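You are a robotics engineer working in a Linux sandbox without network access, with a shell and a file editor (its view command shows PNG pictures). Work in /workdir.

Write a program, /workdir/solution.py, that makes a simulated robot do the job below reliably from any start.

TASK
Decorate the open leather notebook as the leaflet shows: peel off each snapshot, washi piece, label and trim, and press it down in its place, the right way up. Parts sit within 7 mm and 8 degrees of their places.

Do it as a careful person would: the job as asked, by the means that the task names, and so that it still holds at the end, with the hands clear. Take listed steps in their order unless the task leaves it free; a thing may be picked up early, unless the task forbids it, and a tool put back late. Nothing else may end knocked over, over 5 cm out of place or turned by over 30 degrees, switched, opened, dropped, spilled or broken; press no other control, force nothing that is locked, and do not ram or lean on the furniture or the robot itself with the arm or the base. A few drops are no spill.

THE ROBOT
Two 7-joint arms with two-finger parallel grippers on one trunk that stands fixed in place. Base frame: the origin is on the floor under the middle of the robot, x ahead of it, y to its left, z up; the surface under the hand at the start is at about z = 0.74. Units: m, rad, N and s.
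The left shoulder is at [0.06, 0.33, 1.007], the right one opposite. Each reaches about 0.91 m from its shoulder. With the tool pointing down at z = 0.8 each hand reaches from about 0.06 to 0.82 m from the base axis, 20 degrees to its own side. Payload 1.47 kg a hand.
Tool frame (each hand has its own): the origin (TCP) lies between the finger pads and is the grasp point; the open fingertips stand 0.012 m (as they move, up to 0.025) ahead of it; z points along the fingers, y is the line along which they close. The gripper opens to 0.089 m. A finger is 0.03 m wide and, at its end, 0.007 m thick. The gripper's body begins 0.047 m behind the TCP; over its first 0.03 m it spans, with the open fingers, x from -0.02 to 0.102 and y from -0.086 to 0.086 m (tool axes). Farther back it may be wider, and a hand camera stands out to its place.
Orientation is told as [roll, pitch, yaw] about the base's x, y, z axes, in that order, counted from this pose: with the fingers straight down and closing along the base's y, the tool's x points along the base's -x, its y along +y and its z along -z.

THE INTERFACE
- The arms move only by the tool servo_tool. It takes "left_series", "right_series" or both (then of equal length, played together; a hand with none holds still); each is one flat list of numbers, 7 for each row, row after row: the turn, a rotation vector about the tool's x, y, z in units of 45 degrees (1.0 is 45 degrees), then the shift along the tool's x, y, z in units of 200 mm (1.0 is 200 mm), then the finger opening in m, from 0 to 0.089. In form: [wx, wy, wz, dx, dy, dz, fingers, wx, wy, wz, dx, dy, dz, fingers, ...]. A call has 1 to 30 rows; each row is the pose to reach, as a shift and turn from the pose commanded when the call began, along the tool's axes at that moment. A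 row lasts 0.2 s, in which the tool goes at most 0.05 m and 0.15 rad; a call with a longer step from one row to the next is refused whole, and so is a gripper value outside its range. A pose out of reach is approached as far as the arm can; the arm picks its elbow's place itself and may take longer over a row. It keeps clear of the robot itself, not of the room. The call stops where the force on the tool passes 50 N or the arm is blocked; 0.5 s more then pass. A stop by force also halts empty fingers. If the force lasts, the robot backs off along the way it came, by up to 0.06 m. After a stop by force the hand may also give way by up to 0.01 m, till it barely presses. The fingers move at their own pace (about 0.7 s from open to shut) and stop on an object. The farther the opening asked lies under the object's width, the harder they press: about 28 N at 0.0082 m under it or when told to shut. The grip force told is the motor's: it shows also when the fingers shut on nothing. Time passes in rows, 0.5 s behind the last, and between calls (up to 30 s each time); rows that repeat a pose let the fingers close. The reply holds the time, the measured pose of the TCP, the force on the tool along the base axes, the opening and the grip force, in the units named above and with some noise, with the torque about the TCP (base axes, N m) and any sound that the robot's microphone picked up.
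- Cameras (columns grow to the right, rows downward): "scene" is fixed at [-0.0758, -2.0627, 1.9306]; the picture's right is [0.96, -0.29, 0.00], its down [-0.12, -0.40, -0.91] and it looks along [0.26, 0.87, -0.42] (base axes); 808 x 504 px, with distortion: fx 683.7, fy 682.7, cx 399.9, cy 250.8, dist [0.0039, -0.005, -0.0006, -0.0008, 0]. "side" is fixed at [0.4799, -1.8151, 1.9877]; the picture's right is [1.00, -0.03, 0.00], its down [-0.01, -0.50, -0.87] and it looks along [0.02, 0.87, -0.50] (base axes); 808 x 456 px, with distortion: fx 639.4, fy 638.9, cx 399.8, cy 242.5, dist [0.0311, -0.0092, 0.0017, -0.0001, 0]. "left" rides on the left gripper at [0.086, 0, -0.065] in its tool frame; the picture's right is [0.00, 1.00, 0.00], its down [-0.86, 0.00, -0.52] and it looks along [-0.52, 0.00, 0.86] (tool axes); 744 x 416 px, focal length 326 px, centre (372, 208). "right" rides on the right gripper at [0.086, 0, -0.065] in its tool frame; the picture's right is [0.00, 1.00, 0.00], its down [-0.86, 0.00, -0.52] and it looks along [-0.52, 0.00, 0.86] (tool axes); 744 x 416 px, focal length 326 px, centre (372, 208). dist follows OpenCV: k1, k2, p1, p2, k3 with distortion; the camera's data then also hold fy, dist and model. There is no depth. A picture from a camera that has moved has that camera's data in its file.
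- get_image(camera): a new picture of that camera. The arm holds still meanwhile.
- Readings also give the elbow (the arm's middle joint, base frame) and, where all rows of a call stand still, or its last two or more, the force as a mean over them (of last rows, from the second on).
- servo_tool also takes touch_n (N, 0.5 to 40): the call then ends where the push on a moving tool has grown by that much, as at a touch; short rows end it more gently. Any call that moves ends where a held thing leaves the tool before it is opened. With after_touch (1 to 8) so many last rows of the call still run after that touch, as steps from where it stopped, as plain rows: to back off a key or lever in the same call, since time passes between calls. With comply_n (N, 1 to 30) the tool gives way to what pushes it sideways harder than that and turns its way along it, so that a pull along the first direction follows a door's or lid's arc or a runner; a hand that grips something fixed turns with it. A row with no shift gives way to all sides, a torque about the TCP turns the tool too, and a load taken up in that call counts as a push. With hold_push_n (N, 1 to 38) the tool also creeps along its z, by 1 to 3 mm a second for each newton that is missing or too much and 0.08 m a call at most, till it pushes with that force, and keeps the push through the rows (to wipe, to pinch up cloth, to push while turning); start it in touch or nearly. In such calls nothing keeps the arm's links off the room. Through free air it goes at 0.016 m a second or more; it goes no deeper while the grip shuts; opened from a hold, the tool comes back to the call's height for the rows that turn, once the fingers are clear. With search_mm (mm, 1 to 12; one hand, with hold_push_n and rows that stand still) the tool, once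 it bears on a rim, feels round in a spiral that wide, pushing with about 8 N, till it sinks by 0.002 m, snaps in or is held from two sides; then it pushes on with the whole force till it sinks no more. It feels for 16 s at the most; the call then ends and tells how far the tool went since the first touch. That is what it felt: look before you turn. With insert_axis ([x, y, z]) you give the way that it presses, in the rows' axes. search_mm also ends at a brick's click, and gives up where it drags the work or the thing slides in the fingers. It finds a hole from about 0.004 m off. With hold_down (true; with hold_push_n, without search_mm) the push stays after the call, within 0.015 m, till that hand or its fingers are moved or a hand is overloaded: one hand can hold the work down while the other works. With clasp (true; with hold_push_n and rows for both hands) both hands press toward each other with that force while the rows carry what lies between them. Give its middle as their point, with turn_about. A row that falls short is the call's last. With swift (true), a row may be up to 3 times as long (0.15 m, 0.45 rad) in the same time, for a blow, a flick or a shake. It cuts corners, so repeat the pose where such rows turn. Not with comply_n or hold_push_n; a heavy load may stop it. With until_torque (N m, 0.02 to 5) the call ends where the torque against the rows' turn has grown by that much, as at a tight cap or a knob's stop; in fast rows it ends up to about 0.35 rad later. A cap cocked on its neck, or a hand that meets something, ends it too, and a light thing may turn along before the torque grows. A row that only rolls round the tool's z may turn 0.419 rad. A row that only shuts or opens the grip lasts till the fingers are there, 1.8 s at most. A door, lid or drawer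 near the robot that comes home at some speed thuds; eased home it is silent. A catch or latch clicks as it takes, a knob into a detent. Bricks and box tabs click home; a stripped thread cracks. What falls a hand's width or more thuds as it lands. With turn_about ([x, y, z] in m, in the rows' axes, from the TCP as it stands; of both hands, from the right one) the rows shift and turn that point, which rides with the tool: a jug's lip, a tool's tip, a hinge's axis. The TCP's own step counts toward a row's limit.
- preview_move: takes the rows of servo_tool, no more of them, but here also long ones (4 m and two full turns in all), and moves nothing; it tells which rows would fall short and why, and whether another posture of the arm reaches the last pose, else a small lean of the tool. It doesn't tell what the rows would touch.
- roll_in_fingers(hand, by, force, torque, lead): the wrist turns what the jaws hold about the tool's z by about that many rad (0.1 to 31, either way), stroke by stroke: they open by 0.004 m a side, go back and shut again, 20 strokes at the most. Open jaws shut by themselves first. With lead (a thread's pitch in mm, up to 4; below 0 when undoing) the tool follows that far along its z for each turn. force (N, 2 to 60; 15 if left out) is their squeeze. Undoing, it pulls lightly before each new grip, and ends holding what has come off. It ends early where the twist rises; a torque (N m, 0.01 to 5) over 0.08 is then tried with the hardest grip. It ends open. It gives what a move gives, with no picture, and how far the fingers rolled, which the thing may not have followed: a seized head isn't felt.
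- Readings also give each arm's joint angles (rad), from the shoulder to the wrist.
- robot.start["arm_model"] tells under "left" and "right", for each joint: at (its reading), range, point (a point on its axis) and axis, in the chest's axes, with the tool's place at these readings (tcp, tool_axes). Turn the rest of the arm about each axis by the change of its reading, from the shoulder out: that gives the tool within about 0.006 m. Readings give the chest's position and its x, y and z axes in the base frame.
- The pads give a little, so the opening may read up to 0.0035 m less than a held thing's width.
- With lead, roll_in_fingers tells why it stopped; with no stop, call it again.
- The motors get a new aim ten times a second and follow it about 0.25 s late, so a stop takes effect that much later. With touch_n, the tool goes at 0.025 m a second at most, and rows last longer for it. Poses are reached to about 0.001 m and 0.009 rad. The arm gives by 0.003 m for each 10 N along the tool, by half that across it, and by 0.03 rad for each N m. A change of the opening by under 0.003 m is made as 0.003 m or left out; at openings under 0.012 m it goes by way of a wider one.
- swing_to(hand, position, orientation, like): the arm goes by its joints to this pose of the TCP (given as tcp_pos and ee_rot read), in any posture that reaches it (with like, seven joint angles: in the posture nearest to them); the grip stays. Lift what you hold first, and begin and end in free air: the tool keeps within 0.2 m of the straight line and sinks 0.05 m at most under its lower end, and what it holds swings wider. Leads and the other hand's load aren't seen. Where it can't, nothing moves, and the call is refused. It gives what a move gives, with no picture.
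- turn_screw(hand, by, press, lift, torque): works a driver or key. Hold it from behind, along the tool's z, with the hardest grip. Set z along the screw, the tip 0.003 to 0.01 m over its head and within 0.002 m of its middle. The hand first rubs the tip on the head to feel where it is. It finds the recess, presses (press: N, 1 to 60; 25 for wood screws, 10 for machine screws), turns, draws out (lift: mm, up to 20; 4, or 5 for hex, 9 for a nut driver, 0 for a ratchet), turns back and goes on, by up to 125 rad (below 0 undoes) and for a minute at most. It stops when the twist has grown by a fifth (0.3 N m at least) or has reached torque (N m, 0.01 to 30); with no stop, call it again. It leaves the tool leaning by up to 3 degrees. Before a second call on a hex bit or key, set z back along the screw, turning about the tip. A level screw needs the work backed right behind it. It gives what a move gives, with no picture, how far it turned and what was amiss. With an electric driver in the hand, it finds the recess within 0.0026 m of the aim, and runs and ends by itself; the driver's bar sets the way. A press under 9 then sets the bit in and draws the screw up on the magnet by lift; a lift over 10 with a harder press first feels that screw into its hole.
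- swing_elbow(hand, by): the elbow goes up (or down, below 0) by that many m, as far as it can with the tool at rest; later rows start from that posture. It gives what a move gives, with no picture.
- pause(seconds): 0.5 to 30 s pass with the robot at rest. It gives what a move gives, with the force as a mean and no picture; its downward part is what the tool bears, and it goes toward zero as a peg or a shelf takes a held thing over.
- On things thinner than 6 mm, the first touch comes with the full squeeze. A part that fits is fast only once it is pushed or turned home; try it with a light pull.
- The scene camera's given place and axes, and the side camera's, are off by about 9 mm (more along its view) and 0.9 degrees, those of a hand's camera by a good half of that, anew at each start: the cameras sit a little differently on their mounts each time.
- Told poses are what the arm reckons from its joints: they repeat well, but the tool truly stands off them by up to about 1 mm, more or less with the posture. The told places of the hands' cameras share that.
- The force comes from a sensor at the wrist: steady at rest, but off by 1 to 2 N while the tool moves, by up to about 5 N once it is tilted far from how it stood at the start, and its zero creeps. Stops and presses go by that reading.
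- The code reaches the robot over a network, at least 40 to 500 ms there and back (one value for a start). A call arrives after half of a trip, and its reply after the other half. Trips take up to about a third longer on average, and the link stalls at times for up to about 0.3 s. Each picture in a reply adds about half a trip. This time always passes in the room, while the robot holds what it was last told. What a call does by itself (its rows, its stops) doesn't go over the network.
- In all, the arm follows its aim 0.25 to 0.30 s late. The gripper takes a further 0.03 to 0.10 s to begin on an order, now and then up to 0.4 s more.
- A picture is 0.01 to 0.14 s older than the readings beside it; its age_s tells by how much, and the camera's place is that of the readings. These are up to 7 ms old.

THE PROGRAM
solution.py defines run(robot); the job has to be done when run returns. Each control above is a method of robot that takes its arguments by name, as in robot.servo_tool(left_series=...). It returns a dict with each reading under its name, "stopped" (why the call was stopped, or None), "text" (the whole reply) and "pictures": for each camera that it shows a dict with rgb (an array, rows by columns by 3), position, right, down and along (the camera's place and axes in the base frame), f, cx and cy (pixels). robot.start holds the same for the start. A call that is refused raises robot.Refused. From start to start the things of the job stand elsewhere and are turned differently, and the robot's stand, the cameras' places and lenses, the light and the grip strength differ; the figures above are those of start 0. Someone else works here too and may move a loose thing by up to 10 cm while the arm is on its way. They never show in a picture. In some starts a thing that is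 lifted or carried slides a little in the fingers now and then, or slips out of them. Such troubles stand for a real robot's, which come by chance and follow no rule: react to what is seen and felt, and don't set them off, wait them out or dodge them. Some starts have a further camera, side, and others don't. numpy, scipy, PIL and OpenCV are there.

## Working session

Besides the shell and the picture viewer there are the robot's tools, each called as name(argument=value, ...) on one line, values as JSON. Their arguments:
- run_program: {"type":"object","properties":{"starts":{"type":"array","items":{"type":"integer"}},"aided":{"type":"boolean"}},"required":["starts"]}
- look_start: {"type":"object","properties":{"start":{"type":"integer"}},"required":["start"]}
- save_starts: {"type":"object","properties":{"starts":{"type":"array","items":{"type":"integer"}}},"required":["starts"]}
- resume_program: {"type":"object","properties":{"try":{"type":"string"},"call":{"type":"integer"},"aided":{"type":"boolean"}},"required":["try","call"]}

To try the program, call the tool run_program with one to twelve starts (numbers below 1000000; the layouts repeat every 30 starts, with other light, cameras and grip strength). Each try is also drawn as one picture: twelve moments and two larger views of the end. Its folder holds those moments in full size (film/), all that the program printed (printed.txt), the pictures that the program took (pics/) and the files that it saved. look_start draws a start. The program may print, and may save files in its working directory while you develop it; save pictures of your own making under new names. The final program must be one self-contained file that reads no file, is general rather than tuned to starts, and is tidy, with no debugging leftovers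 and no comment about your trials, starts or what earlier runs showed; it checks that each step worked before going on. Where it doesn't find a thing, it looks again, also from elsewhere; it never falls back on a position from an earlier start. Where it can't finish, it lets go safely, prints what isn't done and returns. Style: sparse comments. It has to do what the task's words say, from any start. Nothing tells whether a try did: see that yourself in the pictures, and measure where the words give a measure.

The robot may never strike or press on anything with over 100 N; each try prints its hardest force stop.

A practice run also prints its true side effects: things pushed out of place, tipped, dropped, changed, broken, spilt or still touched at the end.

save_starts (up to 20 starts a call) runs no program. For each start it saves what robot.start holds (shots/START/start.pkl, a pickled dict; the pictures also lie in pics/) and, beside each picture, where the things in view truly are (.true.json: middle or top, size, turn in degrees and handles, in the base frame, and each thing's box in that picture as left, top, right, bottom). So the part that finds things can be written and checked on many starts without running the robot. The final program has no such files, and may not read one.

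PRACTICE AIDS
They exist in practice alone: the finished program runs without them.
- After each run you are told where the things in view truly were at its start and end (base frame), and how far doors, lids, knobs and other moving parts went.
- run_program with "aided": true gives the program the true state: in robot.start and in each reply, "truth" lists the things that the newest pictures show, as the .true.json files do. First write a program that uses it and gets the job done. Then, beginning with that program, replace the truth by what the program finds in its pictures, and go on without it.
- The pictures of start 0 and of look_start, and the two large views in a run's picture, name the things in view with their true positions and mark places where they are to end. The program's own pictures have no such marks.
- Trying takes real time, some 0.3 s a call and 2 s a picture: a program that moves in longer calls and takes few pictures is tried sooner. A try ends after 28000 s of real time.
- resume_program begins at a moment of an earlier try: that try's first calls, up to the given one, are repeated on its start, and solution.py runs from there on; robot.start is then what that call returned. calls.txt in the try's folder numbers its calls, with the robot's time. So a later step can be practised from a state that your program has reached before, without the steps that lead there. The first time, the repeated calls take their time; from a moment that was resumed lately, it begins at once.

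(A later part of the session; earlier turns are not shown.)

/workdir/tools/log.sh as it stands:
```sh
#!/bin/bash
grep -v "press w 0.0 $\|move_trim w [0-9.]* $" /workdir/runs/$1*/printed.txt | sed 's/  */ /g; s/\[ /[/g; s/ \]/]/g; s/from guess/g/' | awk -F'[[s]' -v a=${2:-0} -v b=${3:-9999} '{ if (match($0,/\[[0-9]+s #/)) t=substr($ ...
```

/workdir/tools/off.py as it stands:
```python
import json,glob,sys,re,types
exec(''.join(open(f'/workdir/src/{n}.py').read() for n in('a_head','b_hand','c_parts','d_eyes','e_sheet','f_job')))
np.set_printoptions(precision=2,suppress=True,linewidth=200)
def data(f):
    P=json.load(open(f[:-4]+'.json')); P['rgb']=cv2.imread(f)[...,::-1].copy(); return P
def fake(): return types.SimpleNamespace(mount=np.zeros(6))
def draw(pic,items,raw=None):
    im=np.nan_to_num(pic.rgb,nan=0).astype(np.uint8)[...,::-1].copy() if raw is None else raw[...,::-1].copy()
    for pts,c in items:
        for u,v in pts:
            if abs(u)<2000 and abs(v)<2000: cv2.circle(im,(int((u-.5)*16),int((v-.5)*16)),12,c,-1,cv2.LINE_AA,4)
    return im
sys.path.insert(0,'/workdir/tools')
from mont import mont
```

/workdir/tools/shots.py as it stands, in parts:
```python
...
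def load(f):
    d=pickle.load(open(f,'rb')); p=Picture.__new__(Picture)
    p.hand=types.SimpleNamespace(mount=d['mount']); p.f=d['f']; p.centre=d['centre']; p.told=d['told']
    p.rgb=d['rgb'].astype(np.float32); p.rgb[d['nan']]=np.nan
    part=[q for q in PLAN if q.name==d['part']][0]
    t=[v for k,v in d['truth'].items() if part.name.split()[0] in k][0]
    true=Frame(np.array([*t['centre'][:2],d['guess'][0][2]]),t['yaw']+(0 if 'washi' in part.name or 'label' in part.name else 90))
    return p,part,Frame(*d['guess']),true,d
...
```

View /workdir/start0/pics/000_left.png

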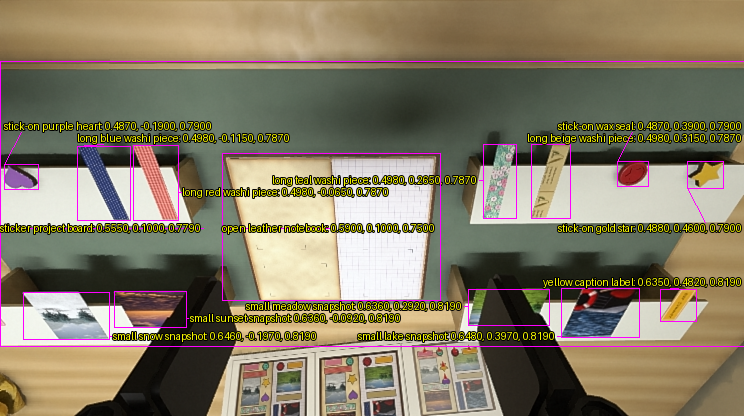

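```bash
cd /workdir && tools/log.sh 067_start34
```

```text
[11s #6] spot_book True 0.64 [8. 0. 2.] 0.0
[42s #19] spot_book True 0.63 [8. 4. -0.6] 0.0
[60s #29] calibrated left [-1.3 -0.6 -14.2 0.9 1.3 9.7] 527 [439.8 101.2 752.4] [-0.2 1.2 -0.6] 0.2
[93s #44] calibrated right [-1.4 -2.3 -7.4 8.8 -1. 0.8] 594 [440.2 100.7 752.4] [0.2 0.7 -0.6] 0.1
 shelved 14 of 14 missing [] max err 2.8036553729764253
[107s #48] snow snapshot left 90 -1 50 68
 [107s #49] pinpoint 0.47 g [-0.5 0.5 0.] -0.5 err [0.2 1.8 -0.6] -0.4 
 [123s #55] peel w 0.4 q [0.8 0.5 0.3 1.6 -0.9 0.9 0.] 
 [135s #62] flat [-1. 2. 0.] -1.0
 [147s #67] lay w 31.5 -1,1,14 -5,3,20 1,-2,6
 [148s #69] onpage [0.5 -2. 0.] 0.0 TRUE OFF [-0.3 -2.2 0.] 0.0
 [171s #79] onpage [0.5 -2. 0.] 0.0 TRUE OFF [0.7 -2.2 0.] 0.0
[183s #84] sunset snapshot left 270 1 50 68
 [183s #85] pinpoint 0.65 g [-0.5 -1.5 0.] 0.5 err [0. -0.2 -0.6] 0.6 
 wiggle 3 [0. -0.2 0.5]
 [201s #92] peel w 0.4 q [-0.9 -1.1 1.6 2. 0.9 0.7 2.] 1,-1,-5
 [208s #97] flat [4. -2.4 0.] 1.0
 [216s #101] flat [4. -2.4 0.] 1.0
 [225s #105] flat [4. -2.4 0.] 1.0
 [238s #111] lay w 23.9 1,-1,3 2,1,5 0,0,6 3,0,3 -1,1,14 -4,1,19 -6,2,25 1,1,6
 [239s #113] onpage [2. -2.5 0.] 1.0 TRUE OFF [2. -2.6 0.] 0.0
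 [262s #123] onpage [2. -2.5 0.] 1.0 TRUE OFF [2. -2.6 0.] 0.0
[275s #129] meadow snapshot left 270 1 56 68
 [275s #130] pinpoint 0.55 g [-0.5 -1. 0.] -0.5 err [-0.5 0. -0.6] -0.4 
 wiggle 3 [-0.3 -0.5 0.5]
 [293s #137] peel w 0.4 q [-0.4 -0.5 0.6 2.8 0.7 0.3 1.2] 2,-3,-8
 [305s #144] flat [2.5 -1.5 0.] 0.0
 [314s #148] flat [-3. -0.5 0.] 0.0
 [323s #152] flat [-3. 0. 0.] 0.0
 [333s #157] lay w 24.9 2,0,5 0,0,5 -2,1,10 -1,-1,3 -5,0,16 -10,4,28 2,-1,9
 [336s #159] onpage [-4. -0. 0.] 0.0 TRUE OFF [-3.6 -0.7 0.] 0.0
 STOP 343.5 stopped in row 10 (left hand): the force on the tool passed its limit at 68 N (the readings are from after the stop); the commanded pose is now the measured one
meadow snapshot: the left hand was stopped: stopped in row 10 (left hand): the force on the tool passed its limit at 68 N (the readings are from after the stop); the commanded pose is now th
[366s #175] spot_book True 0.65 [-1.1 1.9 -0.6] 0.0
 shelved 11 of 12 missing ['meadow snapshot'] max err 2.4141929597290854
[384s #182] meadow snapshot right 270 1 50 68
 [386s #184] onpage [-3.5 -0. 0.] 0.0 TRUE OFF [-3.6 -0.7 0.] 0.0
 [410s #193] press w 0.0 -9,5,26 -1,-1,3 -1,-2,8 -3,-5,13
 [413s #195] onpage [-3.5 0. 0.] 0.0 TRUE OFF [-3.6 -0.7 0.] 0.0
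[424s #199] lake snapshot left 90 -1 62 74
 [424s #200] pinpoint 0.68 g [-1.5 0. 0.] -0.5 err [-0.6 1.6 -0.6] -0.5 
 [441s #206] peel w 0.0 q [0.2 -0.4 -0.4 2.6 -0.2 0.5 -1.6] 
lake snapshot: it is not between the fingers
[461s #216] spot_book True 0.66 [1.9 1.1 -0.6] 0.0
 shelved 11 of 11 missing [] max err 20.465205651924414
[484s #225] lake snapshot left 90 -1 56 68
 [484s #226] pinpoint 0.48 g [17.5 0.6 0.] 0.0 err [-2.9 1.8 -0.6] 0.0 
 [501s #233] peel w 0.0 q [0.7 -0.6 -0.9 2.6 -0.8 0.4 -1.2] 
lake snapshot: it is not between the fingers
[520s #243] spot_book True 0.65 [1.9 1.1 -0.6] 0.0
 shelved 10 of 11 missing ['lake snapshot'] max err 3.6509134020278005
[540s #250] lake snapshot right 270 1 50 68
 [542s #252] onpage NONE TRUE OFF [13.5 227.7 66.] 3.0
lake snapshot: it does not show at its place
[551s #257] teal washi right 270 1 62 74
 [551s #258] pinpoint 0.37 g [8.5 -0.5 0.] 0.0 err [8.6 0. -0.6] 0.0 
 [568s #264] peel w 0.0 q [1.6 0.6 -0.5 1.4 -0.2 1.1 -0.3] 
teal washi: it is not between the fingers
 REFUSED swing_to 572.8 it found no way there; nothing moved
[596s #277] spot_book True 0.66 [1.9 1.1 -0.6] 0.0
 shelved 10 of 10 missing [] max err 1.8415814008828804
[626s #288] teal washi right 90 -1 62 74
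 [626s #289] pinpoint 0.49 g [-0.5 0. 0.] 1.5 err [-0.4 1. 0.4] -0.5 
 [644s #296] peel w 0.4 q [-1.2 -0.8 2. 1.4 0.3 1.1 2.5] 
 [659s #303] book False 0 [437.2 112.1] -3.0 err [0.1 1.1 -0.6] 0.0
 [659s #303] flat [-3. -0.6 0.] 1.0
 [669s #307] book False 0 [437.2 112.1] -3.0 err [0.1 1.1 -0.6] 0.0
 [669s #307] flat [-1. 0.5 0.] 0.0
 [679s #311] lay w 32.5 -2,-6,12 0,-2,5
 [680s #313] onpage [-2. -0.9 0.] -2.0 TRUE OFF [-1. -1. 0.] -2.0
 [694s #320] onpage [-2.5 -0.9 0.] -2.0 TRUE OFF [-1.9 -2. 0.] -2.0
[701s #323] beige washi right 270 1 62 74
 [701s #324] pinpoint 0.42 g [-1. 0. 0.] -0.5 err [-0.9 0.8 -0.6] -0.5 
 [719s #330] peel w 0.4 q [1.4 0.8 -0.2 1. -0.4 1.2 -0.2] 
 [730s #335] flat [-2. -2.5 0.] -1.0
 [740s #339] flat [0.5 1. 0.] -1.0
 [750s #343] lay w 32.5 1,-1,8 0,-2,6
 [752s #345] onpage [0.5 1. 0.] 1.0 TRUE OFF [1. 1.6 0.] 2.0
 [766s #350] press w 0.0 -4,-6,14
 [767s #352] onpage [0.5 1. 0.] 1.0 TRUE OFF [1. 1.6 0.] 1.0
[778s #356] blue washi left 90 -1 50 68
 [778s #357] pinpoint 0.59 g [0. 1.5 0.] 0.5 err [0.1 2. -0.6] 0.5 
 [795s #363] peel w 0.4 q [0.7 0. 0.5 2.1 -0.9 1. 0.2] 
 [806s #370] flat [1. -1. 0.] 0.0
 [816s #374] lay w 32.9 -8,1,18 2,-1,7
 [817s #376] onpage [-0.5 -1.5 0.] 0.0 TRUE OFF [-0.6 -1.9 0.] -1.0
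 [829s #381] press w 0.0 -11,6,26
 [831s #383] onpage [-0.5 -1.5 0.] 0.0 TRUE OFF [-0.6 -1.9 0.] -1.0
[841s #388] red washi left 270 1 50 68
 [841s #389] pinpoint 0.54 g [0. -0.5 0.] 0.5 err [0.1 0.3 -0.6] 0.5 
 [857s #395] peel w 0.4 q [-0.3 -0.8 1.4 2.4 0.2 0.6 2.6] 
 [870s #402] flat [0. -1. 0.] 0.0
 [879s #406] lay w 32.5 0,5,17 2,-1,8
 [881s #408] onpage [0. -0.5 0.] 1.0 TRUE OFF [-0.3 0.5 0.] 0.0
 [893s #413] press w 0.0 -10,9,30
 [895s #415] onpage [0. -0.5 0.] 1.0 TRUE OFF [-1.3 -0.5 0.] 0.0
[905s #419] pink label right 90 -1 56 68
 [905s #420] pinpoint 0.41 g [1. 1.5 0.] 0.0 err [0.1 1.8 -0.6] 0.0 
 [921s #426] peel w 0.4 q [-0.2 -0.5 0.4 2.8 0.3 0.2 1.6] 
 [934s #433] book False 0 [439.6 116.4] -2.5 err [-0.3 -0.6 -0.6] -0.5
 [934s #433] flat [3.4 3.6 0.] 2.0
 [942s #437] book False 0 [439.6 116.4] -2.5 err [-0.4 0.4 -0.6] -0.5
 [942s #437] flat [0.5 0.5 0.] 2.0
 [951s #441] lay w 22.4 -2,-5,8 0,0,3
 [952s #443] onpage [-2.5 -0.9 0.] -2.0 TRUE OFF [-1.6 -4.2 0.] -2.0
 [965s #450] onpage [-2. -0.9 0.] -2.0 TRUE OFF [-2.6 -4.3 0.] -2.0
[977s #456] yellow label left 270 1 50 68
 [977s #457] pinpoint 0.5 g [-1.5 -0.5 0.] 0.0 err [-1.4 0.5 -0.6] 0.0 
 [992s #463] peel w 0.4 q [0.2 -0.5 -0.6 2.8 0.3 0.1 0.8] 
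 [1003s #470] flat [-2.5 0. 0.] -1.0
 [1012s #474] lay w 22.4 -1,1,13 -1,-1,10
 [1014s #476] onpage [-1. -0.5 0.] 0.0 TRUE OFF [-0.4 0.1 0.] 0.0
 [1027s #483] onpage [-1.5 -0.5 0.] 0.0 TRUE OFF [-0.5 1.1 0.] 0.0
[1031s #486] wax seal left 180 0 90 90
 [1031s #487] pinpoint 0.53 g [-2.5 0.5 0.] 0.0 err [1.1 0.3 -0.6] 0.0 
 [1051s #501] pinpoint 0.64 g [0.5 1.5 0.] 0.0 err [0.7 0.2 -0.6] 0.3 TRUE OFF [-0.1 0.8 0.] 0.0
 [1058s #506] pinpoint 0.65 g [0.5 1.5 0.] 0.0 err [-0.2 0.2 -0.6] 0.3 TRUE OFF [-0.1 0.8 0.] 0.0
[1068s #511] gold star left 0 0 90 90
 [1068s #512] pinpoint 0.52 g [-2. -1. 0.] 0.5 err [0.1 -0.7 -0.6] 0.5 
 [1087s #523] book False 14 [443.3 122.] -2.7 err [-0.7 -0.1 -0.6] 0.3
[1098s #529] spot_book True 0.64 [-0.1 2. -0.6] 0.0
 [1108s #533] book False 14 [444. 124.] -3.0 err [-0.1 2. -0.6] 0.0
[1118s #538] spot_book True 0.63 [-0.1 2. -0.6] 0.0
 [1128s #542] book False 14 [444. 124.] -3.0 err [-0.1 2. -0.6] 0.0
[1139s #547] spot_book True 0.64 [-0.1 2. -0.6] 0.0
gold star: the notebook is not where it was seen
 SOUND 1151.9 ['heard: thud']
[1170s #558] spot_book True 0.62 [-0.1 2. -0.6] 0.0
 shelved 2 of 3 missing ['gold star'] max err 0.769135673451115
[1191s #567] gold star left 180 0 90 90
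 [1191s #568] pinpoint 0.01 g err 
gold star: it is not where it was seen
[1211s #578] spot_book True 0.62 [-0.1 2. -0.6] 0.0
 shelved 2 of 3 missing ['gold star'] max err 0.8713204800734788
[1234s #587] gold star right 0 0 90 90
 [1234s #588] pinpoint 0.03 g err 
gold star: it is not where it was seen
[1250s #596] purple heart left 0 0 90 90
 [1250s #597] pinpoint 0.44 g [0.5 0.5 0.] 0.0 err [0.9 1. -0.6] 0.0 
 STOP 1264.3 stopped (left hand): the held thing left the tool; the commanded pose is now the measured one
 SOUND 1264.3 ['heard: thud']
purple heart: it is not between the fingers
[1292s #620] spot_book True 0.63 [-0.1 2. -0.6] 0.0
 shelved 1 of 2 missing ['purple heart'] max err 0.5600745602082368
[1312s #629] purple heart left 180 0 90 90
 [1312s #630] pinpoint -0.01 g err 
purple heart: it is not where it was seen
[1330s #641] spot_book True 0.63 [-0.1 2. -0.6] 0.0
 shelved 1 of 2 missing ['purple heart'] max err 0.5600745602082368
[1348s #648] purple heart right 0 0 90 90
 [1348s #649] pinpoint -0.0 g err 
purple heart: it is not where it was seen
[1365s #657] mint button left 0 0 90 90
 [1365s #658] pinpoint 0.54 g [-1. 0.5 0.] 0.0 err [-1. 0.5 -0.6] 0.0 
 [1378s #666] book False 13 [444. 124.] -3.0 err [-0.1 2. -0.6] 0.0
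[1388s #671] spot_book True 0.63 [-0.1 2. -0.6] 0.0
 [1399s #675] book False 13 [444. 124.] -3.0 err [-0.1 2. -0.6] 0.0
[1410s #680] spot_book True 0.63 [-0.1 2. -0.6] 0.0
 [1420s #684] book False 13 [444. 124.] -3.0 err [-0.1 2. -0.6] 0.0
[1431s #689] spot_book True 0.63 [-0.1 2. -0.6] 0.0
mint button: the notebook is not where it was seen
 SOUND 1443.5 ['heard: thud']
[1461s #700] spot_book True 0.62 [-0.1 2. -0.6] 0.0
 shelved 0 of 1 missing ['mint button'] max err 0
[1479s #709] mint button left 180 0 90 90
 [1479s #710] pinpoint -0.08 g err 
mint button: it is not where it was seen
[1498s #719] spot_book True 0.63 [-0.1 2. -0.6] 0.0
 shelved 0 of 1 missing ['mint button'] max err 0
[1521s #728] mint button right 0 0 90 90
 [1521s #729] pinpoint -0.18 g err 
mint button: it is not where it was seen
Not done: lake snapshot, gold star, purple heart, mint button
END 1529.6 733 98.796018629 book (array([444. , 124. , 752.4]), np.float64(-3.0))
```

```bash
cd /workdir && tools/log.sh 067_start81 | cut -c1-150; ls runs/067_start34 | head; head -5 runs/067_start34/calls.txt
```

```text
[18s #8] spot_book True 0.65 [8. 2. 2.] 0.0
[46s #21] spot_book True 0.66 [12. -2. -0.1] 0.0
[77s #37] calibrated left [-2. -4.7 0.2 3.8 0.9 5.1] 539 [440.1 -49.3 752.9] [0.1 0.7 -0.1] 0.1
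[108s #52] calibrated right [4.6 7. 4. 4. 9.8 9.9] 586 [441.1 -49.8 752.9] [1.1 0.2 -0.1] -0.1
 shelved 14 of 14 missing [] max err 2.7620038416540225
[121s #55] snow snapshot right 270 1 56 68
 [121s #56] pinpoint 0.59 g [-2. 1. 0.] -0.5 err [-0.1 0.4 -0.1] -0.3 
 [137s #62] peel w 0.4 q [-0.1 -0.5 0.1 2.7 0.2 0.3 -1.7] 
 [145s #67] flat [1.5 -0. 0.] 0.0
 [157s #72] lay w 31.5 -1,-1,4 -4,-1,19 -6,-2,24 2,2,7
 [166s #77] onpage [1. -0.5 0.] 0.0 TRUE OFF [0.7 -0.2 0.] 0.0
 [189s #87] onpage [1. -0.5 0.] 0.0 TRUE OFF [1.7 -0.2 0.] 0.0
[203s #93] sunset snapshot left 90 -1 50 68
 [203s #94] pinpoint 0.67 g [-1.5 -0. 0.] 0.0 err [0.1 0.8 -0.1] 0.2 
 wiggle 3 [0.6 0.2 0.5]
 [222s #102] peel w 0.4 q [1.3 0.6 -0.3 1.4 -0.6 0.9 -0.1] -2,0,-6
 [230s #107] book False 8 [441.4 -48.5] 0.3 err [0.4 0.5 -0.1] 0.3
 [230s #107] flat [4. -0. 0.] 0.0
 [238s #111] book False 8 [441.4 -48.5] 0.3 err [3.4 -0.5 -0.1] 0.3
 [238s #111] flat [0. 0. 0.] 0.0
 [249s #116] lay w 24.8 0,3,6 -2,2,14 -2,1,15 1,-1,6
 [251s #118] onpage [2.5 -0.5 0.] 0.0 TRUE OFF [2.9 -1. 0.] 0.0
 [274s #126] press w 0.0 -4,4,13
 [276s #128] onpage [2.5 -0.5 0.] 0.0 TRUE OFF [2.9 0. 0.] 0.0
[288s #133] meadow snapshot left 90 -1 50 68
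 [288s #134] pinpoint 0.61 g [-0. 1. 0.] -0.5 err [-0.5 1.6 -0.1] -0.3 
 wiggle 3 [0.9 0. 0.3]
 [306s #141] peel w 0.4 q [-0.7 -1. 1.3 2.6 1.3 0.5 -1.9] -4,1,-7
 [313s #146] flat [1.5 -2.5 0.] 0.0
 [321s #150] flat [1.5 -2.5 0.] 0.0
 [330s #154] flat [1.5 -2.5 0.] 0.0
 [341s #159] lay w 24.8 2,-1,3 1,1,7 -4,2,8 -3,3,14 5,0,20 4,1,20 3,0,11
 [343s #161] onpage [0.5 -2.5 0.] 0.0 TRUE OFF [0.3 -3.4 0.] 0.0
 [365s #169] press w 0.0 -10,4,28
 [366s #171] onpage [0.5 -2.5 0.] 0.0 TRUE OFF [1.3 -3.4 0.] 0.0
[379s #175] lake snapshot right 270 1 50 68
 [379s #176] pinpoint 0.66 g [2. -1.5 0.] -0.5 err [1.2 -0.1 -0.1] -0.3 
 [395s #182] peel w 0.4 q [0.9 0.6 0.2 1.3 -0.9 1.1 -0.] 
 [403s #187] book False 0 [438.2 -44.4] 0.0 err [1.2 -0.4 -0.1] 0.0
 [403s #187] flat [2. 0.5 0.] 0.0
 [415s #192] lay w 32.8 -6,-1,17 -6,-1,16 0,1,5
 [416s #194] onpage [2. 1.5 0.] 0.0 TRUE OFF [1.6 1.6 0.] 0.0
 [440s #205] onpage [2. 1.5 0.] 0.0 TRUE OFF [1.6 1.6 0.] 0.0
[447s #208] teal washi right 270 1 50 68
 [447s #209] pinpoint 0.45 g [3. -0.5 0.] -0.5 err [1.6 0.4 -0.1] -0.3 
 [463s #215] peel w 0.4 q [0.7 0. 0.5 2.1 -0.9 1. 0.2] 
 [473s #220] book False 0 [438.5 -43.7] 0.2 err [1.5 0.3 -0.1] 0.2
 [473s #220] flat [-0.5 -0.5 0.] 0.0
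 [484s #224] lay w 32.3 0,-4,12 1,0,3
 [486s #226] onpage [1. -0.5 0.] -1.0 TRUE OFF [-0.2 -0.7 0.] 0.0
 [500s #233] onpage [1. -0.5 0.] -1.0 TRUE OFF [-0.2 0.3 0.] 0.0
[508s #236] beige washi right 270 1 50 68
 [508s #237] pinpoint 0.47 g [3. 0.5 0.] -0.5 err [1.4 0.9 -0.1] -0.3 
 [524s #243] peel w 0.4 q [0.8 0.2 0.5 1.9 -0.9 1.1 0.2] 
 [534s #248] flat [-0.5 0.5 0.] -1.0
 [543s #252] lay w 32.3 1,-4,9 0,0,4
 [545s #254] onpage [3. -0.5 0.] 0.0 TRUE OFF [4.3 -0.5 0.] 0.0
 [559s #261] onpage [3. -0.5 0.] 0.0 TRUE OFF [3.3 0.6 0.] 0.0
[571s #267] blue washi left 270 1 62 74
 [571s #268] pinpoint 0.69 g [1. 0.5 0.] -0.5 err [-0.3 0.7 -0.1] -0.3 
 [589s #274] peel w 0.4 q [-1.1 -0.9 1.9 1.4 0.4 1.1 2.5] 
 [599s #279] flat [2.5 -0.5 0.] -1.0
 [609s #283] flat [-0.5 -0.5 0.] 1.0
 [618s #287] lay w 32.3 -2,0,10 3,0,6
 [620s #289] onpage [-2. -0.5 0.] 1.0 TRUE OFF [-1.8 0.1 0.] 1.0
 [635s #296] onpage [-2. -0.5 0.] 1.0 TRUE OFF [-1.8 0.1 0.] 1.0
[657s #308] red washi left 270 1 56 68
 [657s #309] pinpoint 0.6 g [1. 0.5 0.] -0.5 err [-0.5 0.9 -0.1] -0.3 
 [674s #315] peel w 0.4 q [-0.9 -0.7 1.9 1.7 0.2 0.9 2.7] 
 [687s #322] flat [-0.5 -0.5 0.] 0.0
 [696s #326] lay w 32.3 0,5,12 1,-1,6
 [698s #328] onpage [-1. -0. 0.] 0.0 TRUE OFF [-2. 0.5 0.] 0.0
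 [713s #335] onpage [-1. -0.5 0.] 0.0 TRUE OFF [-1. 1.5 0.] 0.0
[726s #341] pink label right 270 1 50 68
 [726s #342] pinpoint 0.52 g [1.5 1.5 0.] -1.0 err [-0.3 1.1 -0.1] -0.8 
 [741s #348] peel w 0.4 q [0.6 -0.7 -1.1 2.7 -1.2 0.2 -1.] 
 [752s #355] flat [-1. 0. 0.] -1.0
 [762s #359] lay w 22.5 -4,-6,17 0,-2,10
 [763s #361] onpage [-1.5 0. 0.] 0.0 TRUE OFF [-2.4 1. 0.] 0.0
 [775s #366] press w 0.0 -8,-6,26
 [776s #368] onpage [-1.5 -0. 0.] 0.0 TRUE OFF [-1.4 0.9 0.] 0.0
[789s #374] yellow label left 270 1 50 68
 [789s #375] pinpoint 0.57 g [3. -1.5 0.] 0.5 err [-0.1 0.3 -0.1] 0.7 
 [805s #381] peel w 0.4 q [-0.7 -0.7 0.9 2.8 1.4 0.4 0.6] 
 [817s #388] flat [-0.1 -2.5 0.] -3.0
 [826s #392] lay w 22.9 -2,2,13 1,-1,7
 [827s #394] onpage [1. -2. 0.] 0.0 TRUE OFF [0.7 -0.6 0.] 0.0
 [840s #401] onpage [1. -2. 0.] 0.0 TRUE OFF [-0.3 -0.6 0.] 0.0
[852s #407] wax seal right 0 0 90 90
 [852s #408] pinpoint 0.48 g [-0. -0.5 0.] 0.0 err [-0.3 0.6 -0.1] 0.2 
 [873s #422] pinpoint 0.49 g [-0.5 1. 0.] 0.0 err [-0.5 0.5 -0.1] 0.4 TRUE OFF [1.9 1.8 0.] -1.0
 [880s #427] pinpoint 0.5 g [-0.5 1. 0.] 0.0 err [-1.1 0.6 -0.1] 0.4 TRUE OFF [2.8 0.8 0.] -1.0
[892s #433] gold star left 180 0 90 90
 [892s #434] pinpoint 0.54 g [1.5 -1.5 0.] -0.5 err [0.5 0.9 -0.1] -0.3 
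 [914s #448] pinpoint 0.55 g [-1. 0. 0.] 12.0 err [-0.6 0.5 -0.1] -3.2 TRUE OFF [0.1 0.4 0.] 15.0
 [932s #461] pinpoint 0.51 g [0. 1.5 0.] 4.0 err [-0.4 0.8 -0.1] 0.7 TRUE OFF [1.1 1.3 0.] 3.0
 [937s #464] press w 0.0 -3,2,13
 [938s #466] pinpoint 0.56 g [-0. 1.5 0.] 4.0 err [-0.4 0.8 -0.1] 0.8 TRUE OFF [1.1 1.3 0.] 3.0
[950s #472] purple heart right 0 0 90 90
 [950s #473] pinpoint 0.42 g [0.5 0.5 0.] -0.0 err [0.9 0.7 -0.1] 0.2 
 [977s #490] pinpoint 0.45 g [-1. 0.5 0.] 2.0 err [0.8 0.8 -0.1] 1.4 TRUE OFF [-0.9 -0.4 0.] 0.0
 [984s #495] pinpoint 0.45 g [0.5 1.5 0.] -0.0 err [1.4 0.9 -0.1] -0.5 TRUE OFF [0.1 0.6 0.] 0.0
[995s #501] mint button right 180 0 90 90
 [995s #502] pinpoint 0.49 g [2. 0.5 0.] 0.0 err [1.1 0.2 -0.1] 0.2 
 [1017s #516] pinpoint 0.5 g [-0. 0.5 0.] 0.0 err [0.9 0.4 -0.1] 0.4 TRUE OFF [1.2 0.9 0.] -1.0
 [1022s #519] press w 0.0 -5,-9,25
 [1024s #521] pinpoint 0.5 g [0.5 0.5 0.] 0.0 err [1.6 -0.2 -0.1] 0.4 TRUE OFF [0.2 1.9 0.] -1.0
All parts are pressed down in their places.
END 1029.2 523 53.918608702 book (array([436.6, -25.8, 752.9]), np.float64(0.4))
calls.txt
film
film.png
pics
printed.txt
shot001.pkl
shot002.pkl
shot003.pkl
shot004.pkl
shot005.pkl
1 4.4 s swing_to
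2 7.9 s swing_to
3 9.0 s servo_tool
4 10.7 s servo_tool
5 11.0 s get_image
```

```bash
cd /workdir && grep -c "peel w" runs/0[456]*/printed.txt | tr '\n' ' '; echo; grep -n "left the tool\|not between\|SOUND" runs/0[3456]*/printed.txt | cut -c1-170; sed -n 156,166p runs/067_start34/calls.txt; sed -n 596,612p runs/067_start34/calls.txt; cat old/src_062/e_sheet.py | sed -n 25,45p
```

```text
runs/040_start4/printed.txt:0 runs/041_start4/printed.txt:0 runs/042_start4/printed.txt:0 runs/043_start4/printed.txt:0 runs/044_start4/printed.txt:0 runs/045_start4/printed.txt:0 runs/046_start4/printed.txt:0 runs/047_start4/printed.txt:0 runs/048_start4/printed.txt:0 runs/049_start4/printed.txt:0 runs/050_start4/printed.txt:0 runs/051_start4/printed.txt:0 runs/052_start4/printed.txt:0 runs/053_start18/printed.txt:0 runs/053_start4/printed.txt:0 runs/054_start35/printed.txt:0 runs/054_start39/printed.txt:0 runs/054_start43/printed.txt:0 runs/054_start51/printed.txt:0 runs/055_start39/printed.txt:10 runs/056_start39/printed.txt:3 runs/057_start39/printed.txt:0 runs/058_start39/printed.txt:0 runs/059_start47/printed.txt:2 runs/060_start47/printed.txt:0 runs/061_start47/printed.txt:10 runs/062_start33/printed.txt:8 runs/062_start34/printed.txt:7 runs/062_start46/printed.txt:11 runs/062_start81/printed.txt:9 runs/063_start4/printed.txt:0 runs/064_start1/printed.txt:0 runs/065_start1/printed.txt:0 runs/066_start9/printed.txt:0 runs/067_start34/printed.txt:12 runs/067_start81/printed.txt:10 
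runs/030_start4/printed.txt:30:TROUBLE the right hand fell short: stopped in row 1 (right hand): the held thing left the tool; the commanded pose is now the measured one
runs/030_start4/printed.txt:39:stopped in row 1 (right hand): the held thing left the tool; the commanded pose is now the measured one
runs/030_start4/printed.txt:46:TROUBLE the right hand fell short: stopped in row 3 (right hand): the held thing left the tool; the commanded pose is now the measured one
runs/030_start4/printed.txt:55:stopped in row 3 (right hand): the held thing left the tool; the commanded pose is now the measured one
runs/032_start4/printed.txt:12:the right hand fell short: stopped in row 1 (right hand): the held thing left the tool; the commanded pose is now the measured one
runs/035_start4/printed.txt:9:up 9 [-3.7 -0.2  7.8] [0.0, -0.4, -0.3] [0.06, -0.03, 0.02] 0.0 stopped in row 2 (right hand): the held thing left the tool; the commanded p
runs/038_start4/printed.txt:10:the right hand fell short: stopped in row 13 (right hand): the held thing left the tool; the commanded pose is now the measured one
runs/062_start33/printed.txt:104:yellow label: it is not between the fingers
runs/062_start33/printed.txt:114:yellow label: it is not between the fingers
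runs/062_start34/printed.txt:23:    STOP 267.6 stopped in row 7 (right hand): the held thing left the tool; the commanded pose is now the measured one
runs/062_start34/printed.txt:24:sunset snapshot: the right hand was stopped: stopped in row 7 (right hand): the held thing left the tool; the commanded pose is now the me
runs/062_start34/printed.txt:50:teal washi: it is not between the fingers
runs/062_start34/printed.txt:55:teal washi: it is not between the fingers
runs/062_start34/printed.txt:60:teal washi: it is not between the fingers
runs/062_start46/printed.txt:100:    SOUND 779.8 ['heard: thud, thud']
runs/062_start81/printed.txt:30:    STOP 294.7 stopped in row 10 (left hand): the held thing left the tool; the commanded pose is now the measured one
runs/062_start81/printed.txt:31:meadow snapshot: the left hand was stopped: stopped in row 10 (left hand): the held thing left the tool; the commanded pose is now the mea
runs/062_start81/printed.txt:57:    STOP 520.2 stopped in row 9 (left hand): the held thing left the tool; the commanded pose is now the measured one
runs/062_start81/printed.txt:58:beige washi: the left hand was stopped: stopped in row 9 (left hand): the held thing left the tool; the commanded pose is now the measured
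runs/062_start81/printed.txt:71:blue washi: it is not between the fingers
runs/067_start34/printed.txt:45:lake snapshot: it is not between the fingers
runs/067_start34/printed.txt:51:lake snapshot: it is not between the fingers
runs/067_start34/printed.txt:60:teal washi: it is not between the fingers
runs/067_start34/printed.txt:134:    SOUND 1151.9 ['heard: thud']
runs/067_start34/printed.txt:147:    STOP 1264.3 stopped (left hand): the held thing left the tool; the commanded pose is now the measured one
runs/067_start34/printed.txt:148:    SOUND 1264.3 ['heard: thud']
runs/067_start34/printed.txt:149:purple heart: it is not between the fingers
runs/067_start34/printed.txt:169:    SOUND 1443.5 ['heard: thud']
156 331.9 s servo_tool
157 333.3 s servo_tool
158 335.6 s servo_tool
159 336.1 s get_image
160 338.6 s servo_tool
161 340.8 s servo_tool
162 343.5 s servo_tool
163 344.9 s servo_tool
164 346.6 s servo_tool
165 348.3 s servo_tool
166 349.4 s servo_tool
596 1251.0 s get_image
597 1252.8 s servo_tool
598 1254.2 s servo_tool
599 1255.8 s servo_tool
600 1257.1 s servo_tool
601 1258.8 s servo_tool
602 1260.0 s servo_tool
603 1261.1 s servo_tool
604 1264.3 s swing_to
605 1267.7 s swing_to
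606 1268.9 s servo_tool
607 1269.2 s get_image
608 1270.9 s servo_tool
609 1272.5 s servo_tool
610 1273.9 s servo_tool
611 1275.8 s servo_tool
612 1279.8 s swing_to
    def under(self, raised, dip, width, bite=BITE, ahead=0.0):
        """The lower finger under the end of the flap, which is raised by so many degrees."""
        t, d = np.radians([raised, dip])
        return self.pose(ahead - self.flap * np.cos(t) + bite * np.cos(d), self.flap * np.sin(t) - bite * np.sin(d), dip, width)

    def scoop(self, dip):
        """Raises the flap on one finger and shuts on it. The tab would jam if it had to slide up the pad,
        so the finger comes from deep below, and moves as for a part that lies a little farther off."""
        behind, ahead, d = 3 * MM, 1.5 * MM, np.radians(dip)
        deep = BITE + (behind + ahead) / np.cos(d)
        gap = 3 * MM + (deep * np.sin(d) + 1.5 * MM) / np.cos(d)
        way = [self.under(0, dip, gap, bite, -2 * behind) for bite in (-8 * MM, 4 * MM)]
        way += [self.under(0, dip, gap, deep, -behind)] * 2
        way += [self.under(raised, dip, gap, ahead=ahead) for raised in np.linspace(0, dip - 15, 6)]
        way += [self.under(dip - 5, dip, width) for width in [gap, *np.arange(gap, 0.012, -0.004)]]
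        return way + [self.under(dip, dip, 0.0)._replace(width=width) for width in (0.012, 0.0, 0.0)]

    def unroll(self, dip):
        """From hanging with its far end on the surface to lying flat but for the flap."""
        d, rest, free = np.radians(dip), 2 * self.flap, self.flap - GRIP
        x0, z0, bow = rest * (1 - np.cos(d)), rest * np.sin(d), rest * d / 3
```

```bash
cd /workdir && cat exp/plan.py tools/shots.py tools/score.py; python3 - <<'E'
import pickle,glob
s=pickle.load(open(sorted(glob.glob('runs/067_start34/shot*.pkl'))[-1],'rb'))
for k,t in s['truth'].items(): print(k,{a:b for a,b in t.items() if a in('centre','yaw','tilt','foot_top_z')})
E
```

```text
exec(open('/workdir/tools/off.py').read())
import pickle,time
START=pickle.load(open('/workdir/shots/0/start.pkl','rb'))
XY=dict(lake=(58,297),meadow=(46,192),sunset=(46,-192),snow=(56,-297),yellow=(45,382),pink=(45,-382),beige=(-92,215),teal=(-92,165),red=(-92,-165),blue=(-92,-215),wax=(-103,290),gold=(-102,360),purple=(-103,-290),mint=(-103,-360))
NS=[(.44,-.05),(.44,0),(.44,.05),(.44,.1),(.49,-.05),(.49,0),(.49,.05),(.49,.1),(.49,.15),(.54,-.05),(.54,.05),(.54,.1),(.59,0),(.59,.05),(.59,.1),(.59,.15)]
def src(N,k): v=XY[k]; return Frame(np.array([*N,.753]),0.).moved(v[0]*MM,v[1]*MM,.066 if v[0]>0 else .034)
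def mk(N):
    job=Job(types.SimpleNamespace(start=START)); job.book=Frame(np.array([*N,.753]),0.)
    for h in job.hands: h.arm.elbow_room=max(h.arm.elbow_room,N[1]+ELBOW_ROOM)
    return job
if __name__=='__main__':
  for N in [NS[int(i)] for i in sys.argv[1:]] or NS:
    job=mk(N); out=[]; t=time.time()
    for p in PLAN:
        s=src(N,p.name.split()[0]); T=job.target(p)
        routes=lambda g:[taking_route(p,g,s),laying_route(p,g,T),pressing_route(p,g,T)]
        gs=job.grasps(p,routes)
        out.append(p.name[:2]+':'+('NONE' if not gs else f'{gs[0].hand.name[0].upper()}{gs[0].yaw}/{gs[0].pick}'.replace('/90','')+'(%.1f)'%min(gs[0].hand.arm.best_posture(r)[1] for r in routes(gs[0]))))
    print(N,*out,round(time.time()-t),flush=True)
exec(open('/workdir/tools/off.py').read())
import pickle
def load(f):
    d=pickle.load(open(f,'rb')); p=Picture.__new__(Picture)
    p.hand=types.SimpleNamespace(mount=d['mount']); p.f=d['f']; p.centre=d['centre']; p.told=d['told']
    p.rgb=d['rgb'].astype(np.float32); p.rgb[d['nan']]=np.nan
    part=[q for q in PLAN if q.name==d['part']][0]
    t=[v for k,v in d['truth'].items() if part.name.split()[0] in k][0]
    true=Frame(np.array([*t['centre'][:2],d['guess'][0][2]]),t['yaw']+(0 if 'washi' in part.name or 'label' in part.name else 90))
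    return p,part,Frame(*d['guess']),true,d
def planview(p,frame,half=(130,90),px=.0005):
    im=np.nan_to_num(p.plan(frame,half,px)).astype(np.uint8)[::-1,::-1,::-1].copy(); return im
exec(open('/workdir/tools/shots.py').read())
def evaluate(files,thr=3):
    out=[]; import time
    for f in files:
        p,part,g,t,d=load(f); on=g.origin[2]<.77
        if on and part.shape=='paper':
            L=look.copy()
            if d['kind']=='flat': L[:len(L)//3+7]=0; t=t.moved(-part.length/6*(1-np.cos(np.radians(68))))
            t0=time.time(); r=recognise(p,L,g); dt=time.time()-t0
        else:
            r=pinpoint(p,part,g)
            if part.shape=='paper' and r: look=portray(p,part,r)
        kind=d['kind']+('P' if on else 'S')+part.shape[0]
        e=t.local(r.origin)[:2]*1e3 if r else np.array([99,99]); y=0 if part.shape=='disc' else r.yaw-t.yaw if r else 99
        out.append((kind,*e,y))
        if np.hypot(*e)>thr or abs(y)>2.9: print('  ',f[5:8],f[-7:-4],kind,part.name,e,round(y,1))
    for k in sorted({o[0] for o in out}):
        a=np.array([o[1:] for o in out if o[0]==k]); print(k,len(a),'rms',np.sqrt((a**2).mean(0)))
    print(dt)
if __name__=='__main__': evaluate(sorted(sum((glob.glob(f'runs/{a}*/shot*.pkl') for a in sys.argv[1:]),[])))
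small lake snapshot {'centre': [0.522, 0.398, 0.819], 'yaw': -90.0, 'tilt': 0, 'foot_top_z': [0.819, 0.819]}
small meadow snapshot {'centre': [0.402, 0.179, 0.753], 'yaw': -93.0, 'tilt': 0, 'foot_top_z': [0.753, 0.753]}
small sunset snapshot {'centre': [0.51, 0.061, 0.753], 'yaw': -92.0, 'tilt': 0, 'foot_top_z': [0.753, 0.753]}
small snow snapshot {'centre': [0.417, 0.053, 0.753], 'yaw': -93.0, 'tilt': 0, 'foot_top_z': [0.753, 0.753]}
long beige washi piece {'centre': [0.45, 0.179, 0.753], 'yaw': -92.0, 'tilt': 0, 'foot_top_z': [0.753, 0.753]}
long teal washi piece {'centre': [0.466, 0.068, 0.753], 'yaw': -95.0, 'tilt': 0, 'foot_top_z': [0.753, 0.753]}
long red washi piece {'centre': [0.37, 0.066, 0.753], 'yaw': -92.0, 'tilt': 0, 'foot_top_z': [0.753, 0.753]}
long blue washi piece {'centre': [0.502, 0.134, 0.753], 'yaw': -3.0, 'tilt': 0, 'foot_top_z': [0.753, 0.753]}
yellow caption label {'centre': [0.362, 0.2, 0.753], 'yaw': -93.0, 'tilt': 0, 'foot_top_z': [0.753, 0.753]}
pink caption label {'centre': [0.343, 0.056, 0.753], 'yaw': -95.0, 'tilt': 0, 'foot_top_z': [0.753, 0.753]}
stick-on wax seal {'centre': [0.359, 0.153, 0.756], 'yaw': -93.0, 'tilt': 0, 'foot_top_z': [0.753, 0.758]}
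stick-on gold star {'centre': [0.374, 0.236, 0.766], 'yaw': 150.0, 'tilt': 111, 'foot_top_z': [0.753, 0.779]}
stick-on purple heart {'centre': [0.419, 0.176, 0.756], 'yaw': -121.0, 'tilt': 180, 'foot_top_z': [0.753, 0.758]}
stick-on mint button {'centre': [0.403, 0.201, 0.756], 'yaw': -75.0, 'tilt': 0, 'foot_top_z': [0.753, 0.758]}
sticker project board {'centre': [0.403, 0.101, 0.779], 'yaw': -90.0, 'tilt': 0, 'foot_top_z': [0.74, 0.819]}
open leather notebook {'centre': [0.444, 0.122, 0.75], 'yaw': -93.0, 'tilt': 0, 'foot_top_z': [0.747, 0.753]}
scrapbook spread leaflet {'centre': [0.743, 0.149, 0.873], 'yaw': -85.0, 'tilt': 0, 'foot_top_z': [0.74, 1.005]}
folded red t-shirt {'centre': [0.451, -0.637, 0.775], 'yaw': -89.0, 'tilt': 0, 'foot_top_z': [0.765, 0.786]}
folded green t-shirt {'centre': [0.458, -0.636, 0.754], 'yaw': -91.0, 'tilt': 0, 'foot_top_z': [0.742, 0.766]}
keepsake box {'centre': [0.415, -0.635, 0.755], 'yaw': -90.0, 'tilt': 0, 'foot_top_z': [0.74, 0.77]}
```

```bash
cd /workdir && ls runs/067_start34/pics | tail -12; ls runs/067_start34/film; python3 - <<'E'
import cv2,glob,numpy as np
f=sorted(glob.glob('runs/067_start34/pics/*.png'))
ims=[cv2.imread(x) for x in f[-4:]]
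print(f[-4:])
cv2.imwrite('/tmp/m.png',np.vstack([np.hstack(ims[:2]),np.hstack(ims[2:])]))
E
```

```text
772_left.json
772_left.png
780_left.json
780_left.png
781_right.json
781_right.png
786_left.json
786_left.png
787_right.json
787_right.png
791_right.json
791_right.png
00_0s.png
01_57s.png
02_99s.png
03_165s.png
04_232s.png
05_365s.png
06_501s.png
07_735s.png
08_864s.png
09_1070s.png
10_1250s.png
11_1530s.png
['runs/067_start34/pics/781_right.png', 'runs/067_start34/pics/786_left.png', 'runs/067_start34/pics/787_right.png', 'runs/067_start34/pics/791_right.png']
```

View /tmp/m.png

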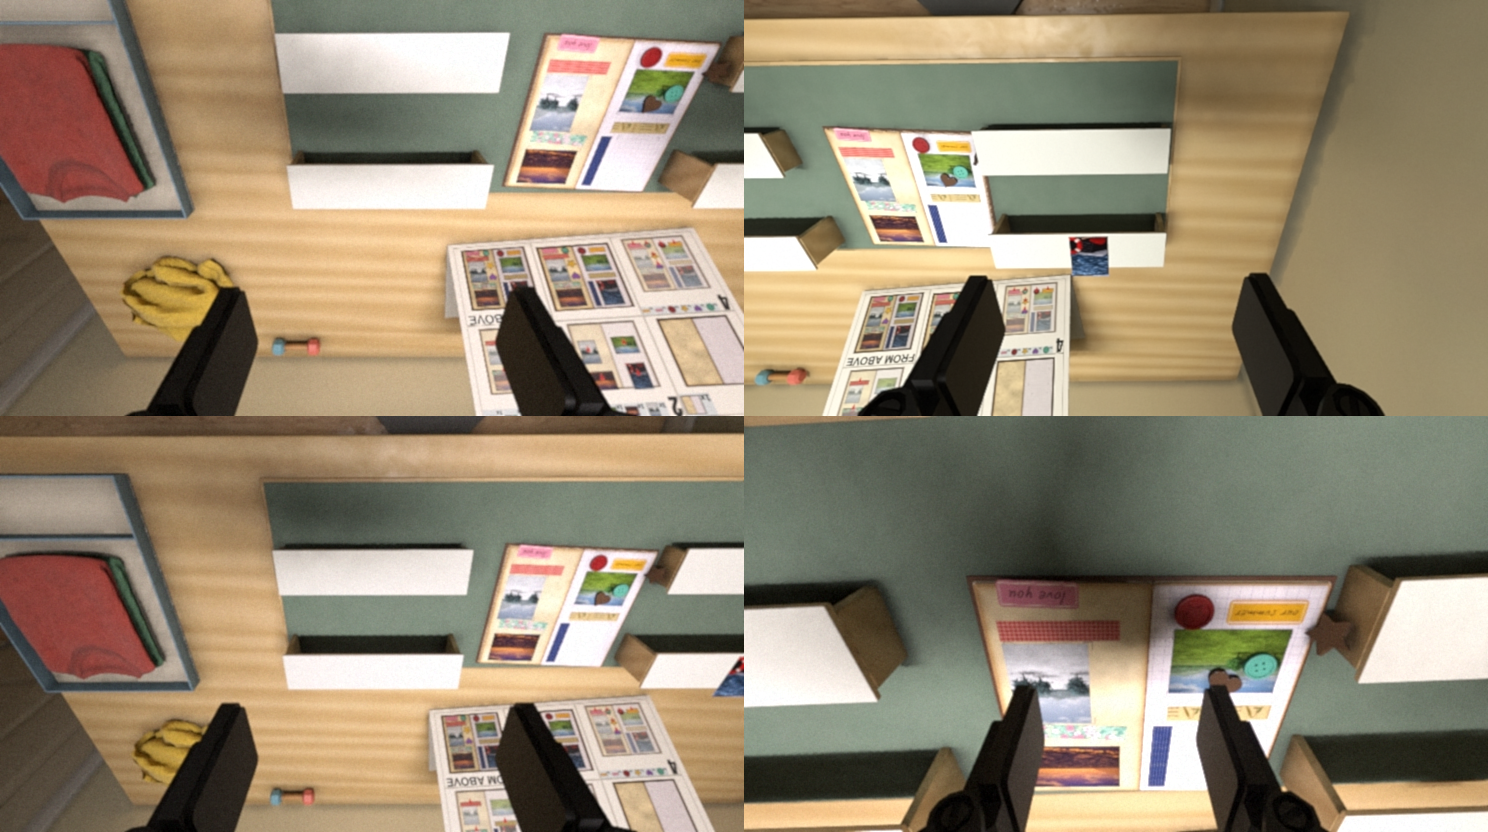

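```bash
cd /workdir && cat > solution.py <<'E'
import numpy as np
def run(robot):
    print(robot.start['text'])
    r=robot.servo_tool(left_series=[0,0,0,0,0,0,0]*2)
    print(r['text'])
    for c in('scene','side','left'):
        try: robot.get_image(camera=c)
        except Exception as e: print(e)
E
```

```text
(no output)
```

resume_program(try="067_start34", call=162, aided=true)

```text
start 34: the program ran to its end; ended at 346 s after 4 calls; force stops 1, the hardest at 68 N; side effects: spread meadow is still touched; picture: runs/068_start34/film.png
truly, at the start (base frame, m): small lake snapshot middle [0.498, 0.397, 0.819], turned -90.0 degrees; small meadow snapshot middle [0.486, 0.292, 0.819], turned -90.0 degrees; small sunset snapshot middle [0.486, -0.092, 0.819], turned -90.0 degrees; small snow snapshot middle [0.496, -0.197, 0.819], turned -90.0 degrees; long beige washi piece middle [0.348, 0.315, 0.787], turned 0.0 degrees; long teal washi piece middle [0.348, 0.265, 0.787], turned 0.0 degrees; long red washi piece middle [0.348, -0.065, 0.787], turned 0.0 degrees; long blue washi piece middle [0.348, -0.115, 0.787], turned 0.0 degrees; yellow caption label middle [0.485, 0.482, 0.819], turned 0.0 degrees; pink caption label middle [0.485, -0.282, 0.819], turned 0.0 degrees; stick-on wax seal middle [0.337, 0.39, 0.79], turned -90.0 degrees; stick-on gold star middle [0.338, 0.46, 0.79], turned -90.0 degrees; stick-on purple heart middle [0.337, -0.19, 0.79], turned -90.0 degrees; stick-on mint button middle [0.337, -0.26, 0.79], turned -90.0 degrees; sticker project board middle [0.405, 0.1, 0.779], turned -90.0 degrees; open leather notebook middle [0.44, 0.1, 0.75], turned -90.0 degrees
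truly, at the end (base frame, m): small lake snapshot middle [0.498, 0.397, 0.819], turned -90.0 degrees; small meadow snapshot middle [0.395, 0.167, 0.753], turned -93.0 degrees; small sunset snapshot middle [0.504, 0.05, 0.753], turned -92.0 degrees; small snow snapshot middle [0.41, 0.041, 0.753], turned -93.0 degrees; long beige washi piece middle [0.348, 0.315, 0.787], turned 0.0 degrees; long teal washi piece middle [0.348, 0.265, 0.787], turned 0.0 degrees; long red washi piece middle [0.348, -0.065, 0.787], turned 0.0 degrees; long blue washi piece middle [0.348, -0.115, 0.787], turned 0.0 degrees; yellow caption label middle [0.485, 0.482, 0.819], turned 0.0 degrees; pink caption label middle [0.485, -0.282, 0.819], turned 0.0 degrees; stick-on wax seal middle [0.337, 0.39, 0.79], turned -90.0 degrees; stick-on gold star middle [0.338, 0.46, 0.79], turned -90.0 degrees; stick-on purple heart middle [0.337, -0.19, 0.79], turned -90.0 degrees; stick-on mint button middle [0.337, -0.26, 0.79], turned -90.0 degrees; sticker project board middle [0.405, 0.1, 0.779], turned -90.0 degrees; open leather notebook middle [0.437, 0.11, 0.75], turned -93.0 degrees
time_s: 343.5
left_tcp_pos: [0.3921, 0.1439, 0.7772]
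left_ee_rot: [-0.007, 0.002, -1.616]
left_force: [-0.1, 0.0, 1.5]
left_mean force: [-2.0, 0.5, 3.84]
left_ft_torque: [0.08, -0.03, 0.01]
left_grip_width: 0.0
left_gripper_force: 21.9
left_joint angles: [-0.265, 0.136, 0.75, 2.566, -0.194, 0.492, 2.176]
left_elbow: [0.144, 0.3159, 1.2919]
right_tcp_pos: [0.3714, -0.33, 1.3]
right_ee_rot: [0.0, 0.0, 3.138]
right_force: [-0.4, -0.4, -0.6]
right_mean force: [-0.64, -0.86, -0.87]
right_ft_torque: [0.07, -0.04, -0.01]
right_grip_width: 0.0887
right_gripper_force: 0.0
right_joint angles: [-0.021, -0.239, 0.016, 1.269, 0.003, 2.112, 0.0]
right_elbow: [0.0419, -0.329, 1.304]
left joints allow a turn about the tool's z of: [5.934, -0.873]
chest position: [-0.0, -0.0, 1.0071]
chest axes: [[1.0, 0.0, 0.0], [0.0, 1.0, 0.0], [0.0, 0.0, 1.0]]
head pan, tilt: [0.408, 0.836]
stops so far: 1, the hardest at 68 N
stopped in row 10 (left hand): the force on the tool passed its limit at 68 N (the readings are from after the stop); the commanded pose is now the measured one
time_s: 344.7
left_tcp_pos: [0.3921, 0.1439, 0.7773]
left_ee_rot: [-0.007, 0.002, -1.616]
left_force: [0.0, -0.6, 1.2]
left_mean force: [0.07, -0.45, 1.29]
left_ft_torque: [0.07, -0.06, 0.01]
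left_grip_width: 0.0
left_gripper_force: 21.7
left_joint angles: [-0.265, 0.136, 0.75, 2.566, -0.194, 0.492, 2.176]
left_elbow: [0.144, 0.3159, 1.2919]
right_tcp_pos: [0.3714, -0.33, 1.3]
right_ee_rot: [0.0, 0.0, 3.138]
right_force: [-0.4, -0.2, -0.8]
right_mean force: [-0.25, -0.4, -0.63]
right_ft_torque: [0.05, -0.05, -0.01]
right_grip_width: 0.0887
right_gripper_force: 0.1
right_joint angles: [-0.021, -0.239, 0.016, 1.269, 0.003, 2.112, 0.0]
right_elbow: [0.0419, -0.329, 1.304]
left joints allow a turn about the tool's z of: [5.934, -0.873]
chest position: [-0.0, -0.0, 1.0071]
chest axes: [[1.0, 0.0, 0.0], [0.0, 1.0, 0.0], [0.0, 0.0, 1.0]]
head pan, tilt: [0.408, 0.836]
stops so far: 1, the hardest at 68 N
```

```bash
cd /workdir; ls runs/068_start34/pics; python3 - <<'E'
import cv2,glob,numpy as np
f=sorted(glob.glob('runs/068_start34/pics/*.png'))
l=[x for x in f if 'left' in x][-1]; s=[x for x in f if 'scene' in x][-1]
a=cv2.imread(l); b=cv2.imread(s); print(b.shape)
b=cv2.resize(b[100:308,330:702],(744,416),interpolation=cv2.INTER_CUBIC)
cv2.imwrite('/tmp/m.png',np.hstack([a,b]))
E
```

```text
200_scene.json
200_scene.png
201_side.json
201_side.png
202_left.json
202_left.png
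(504, 808, 3)
```

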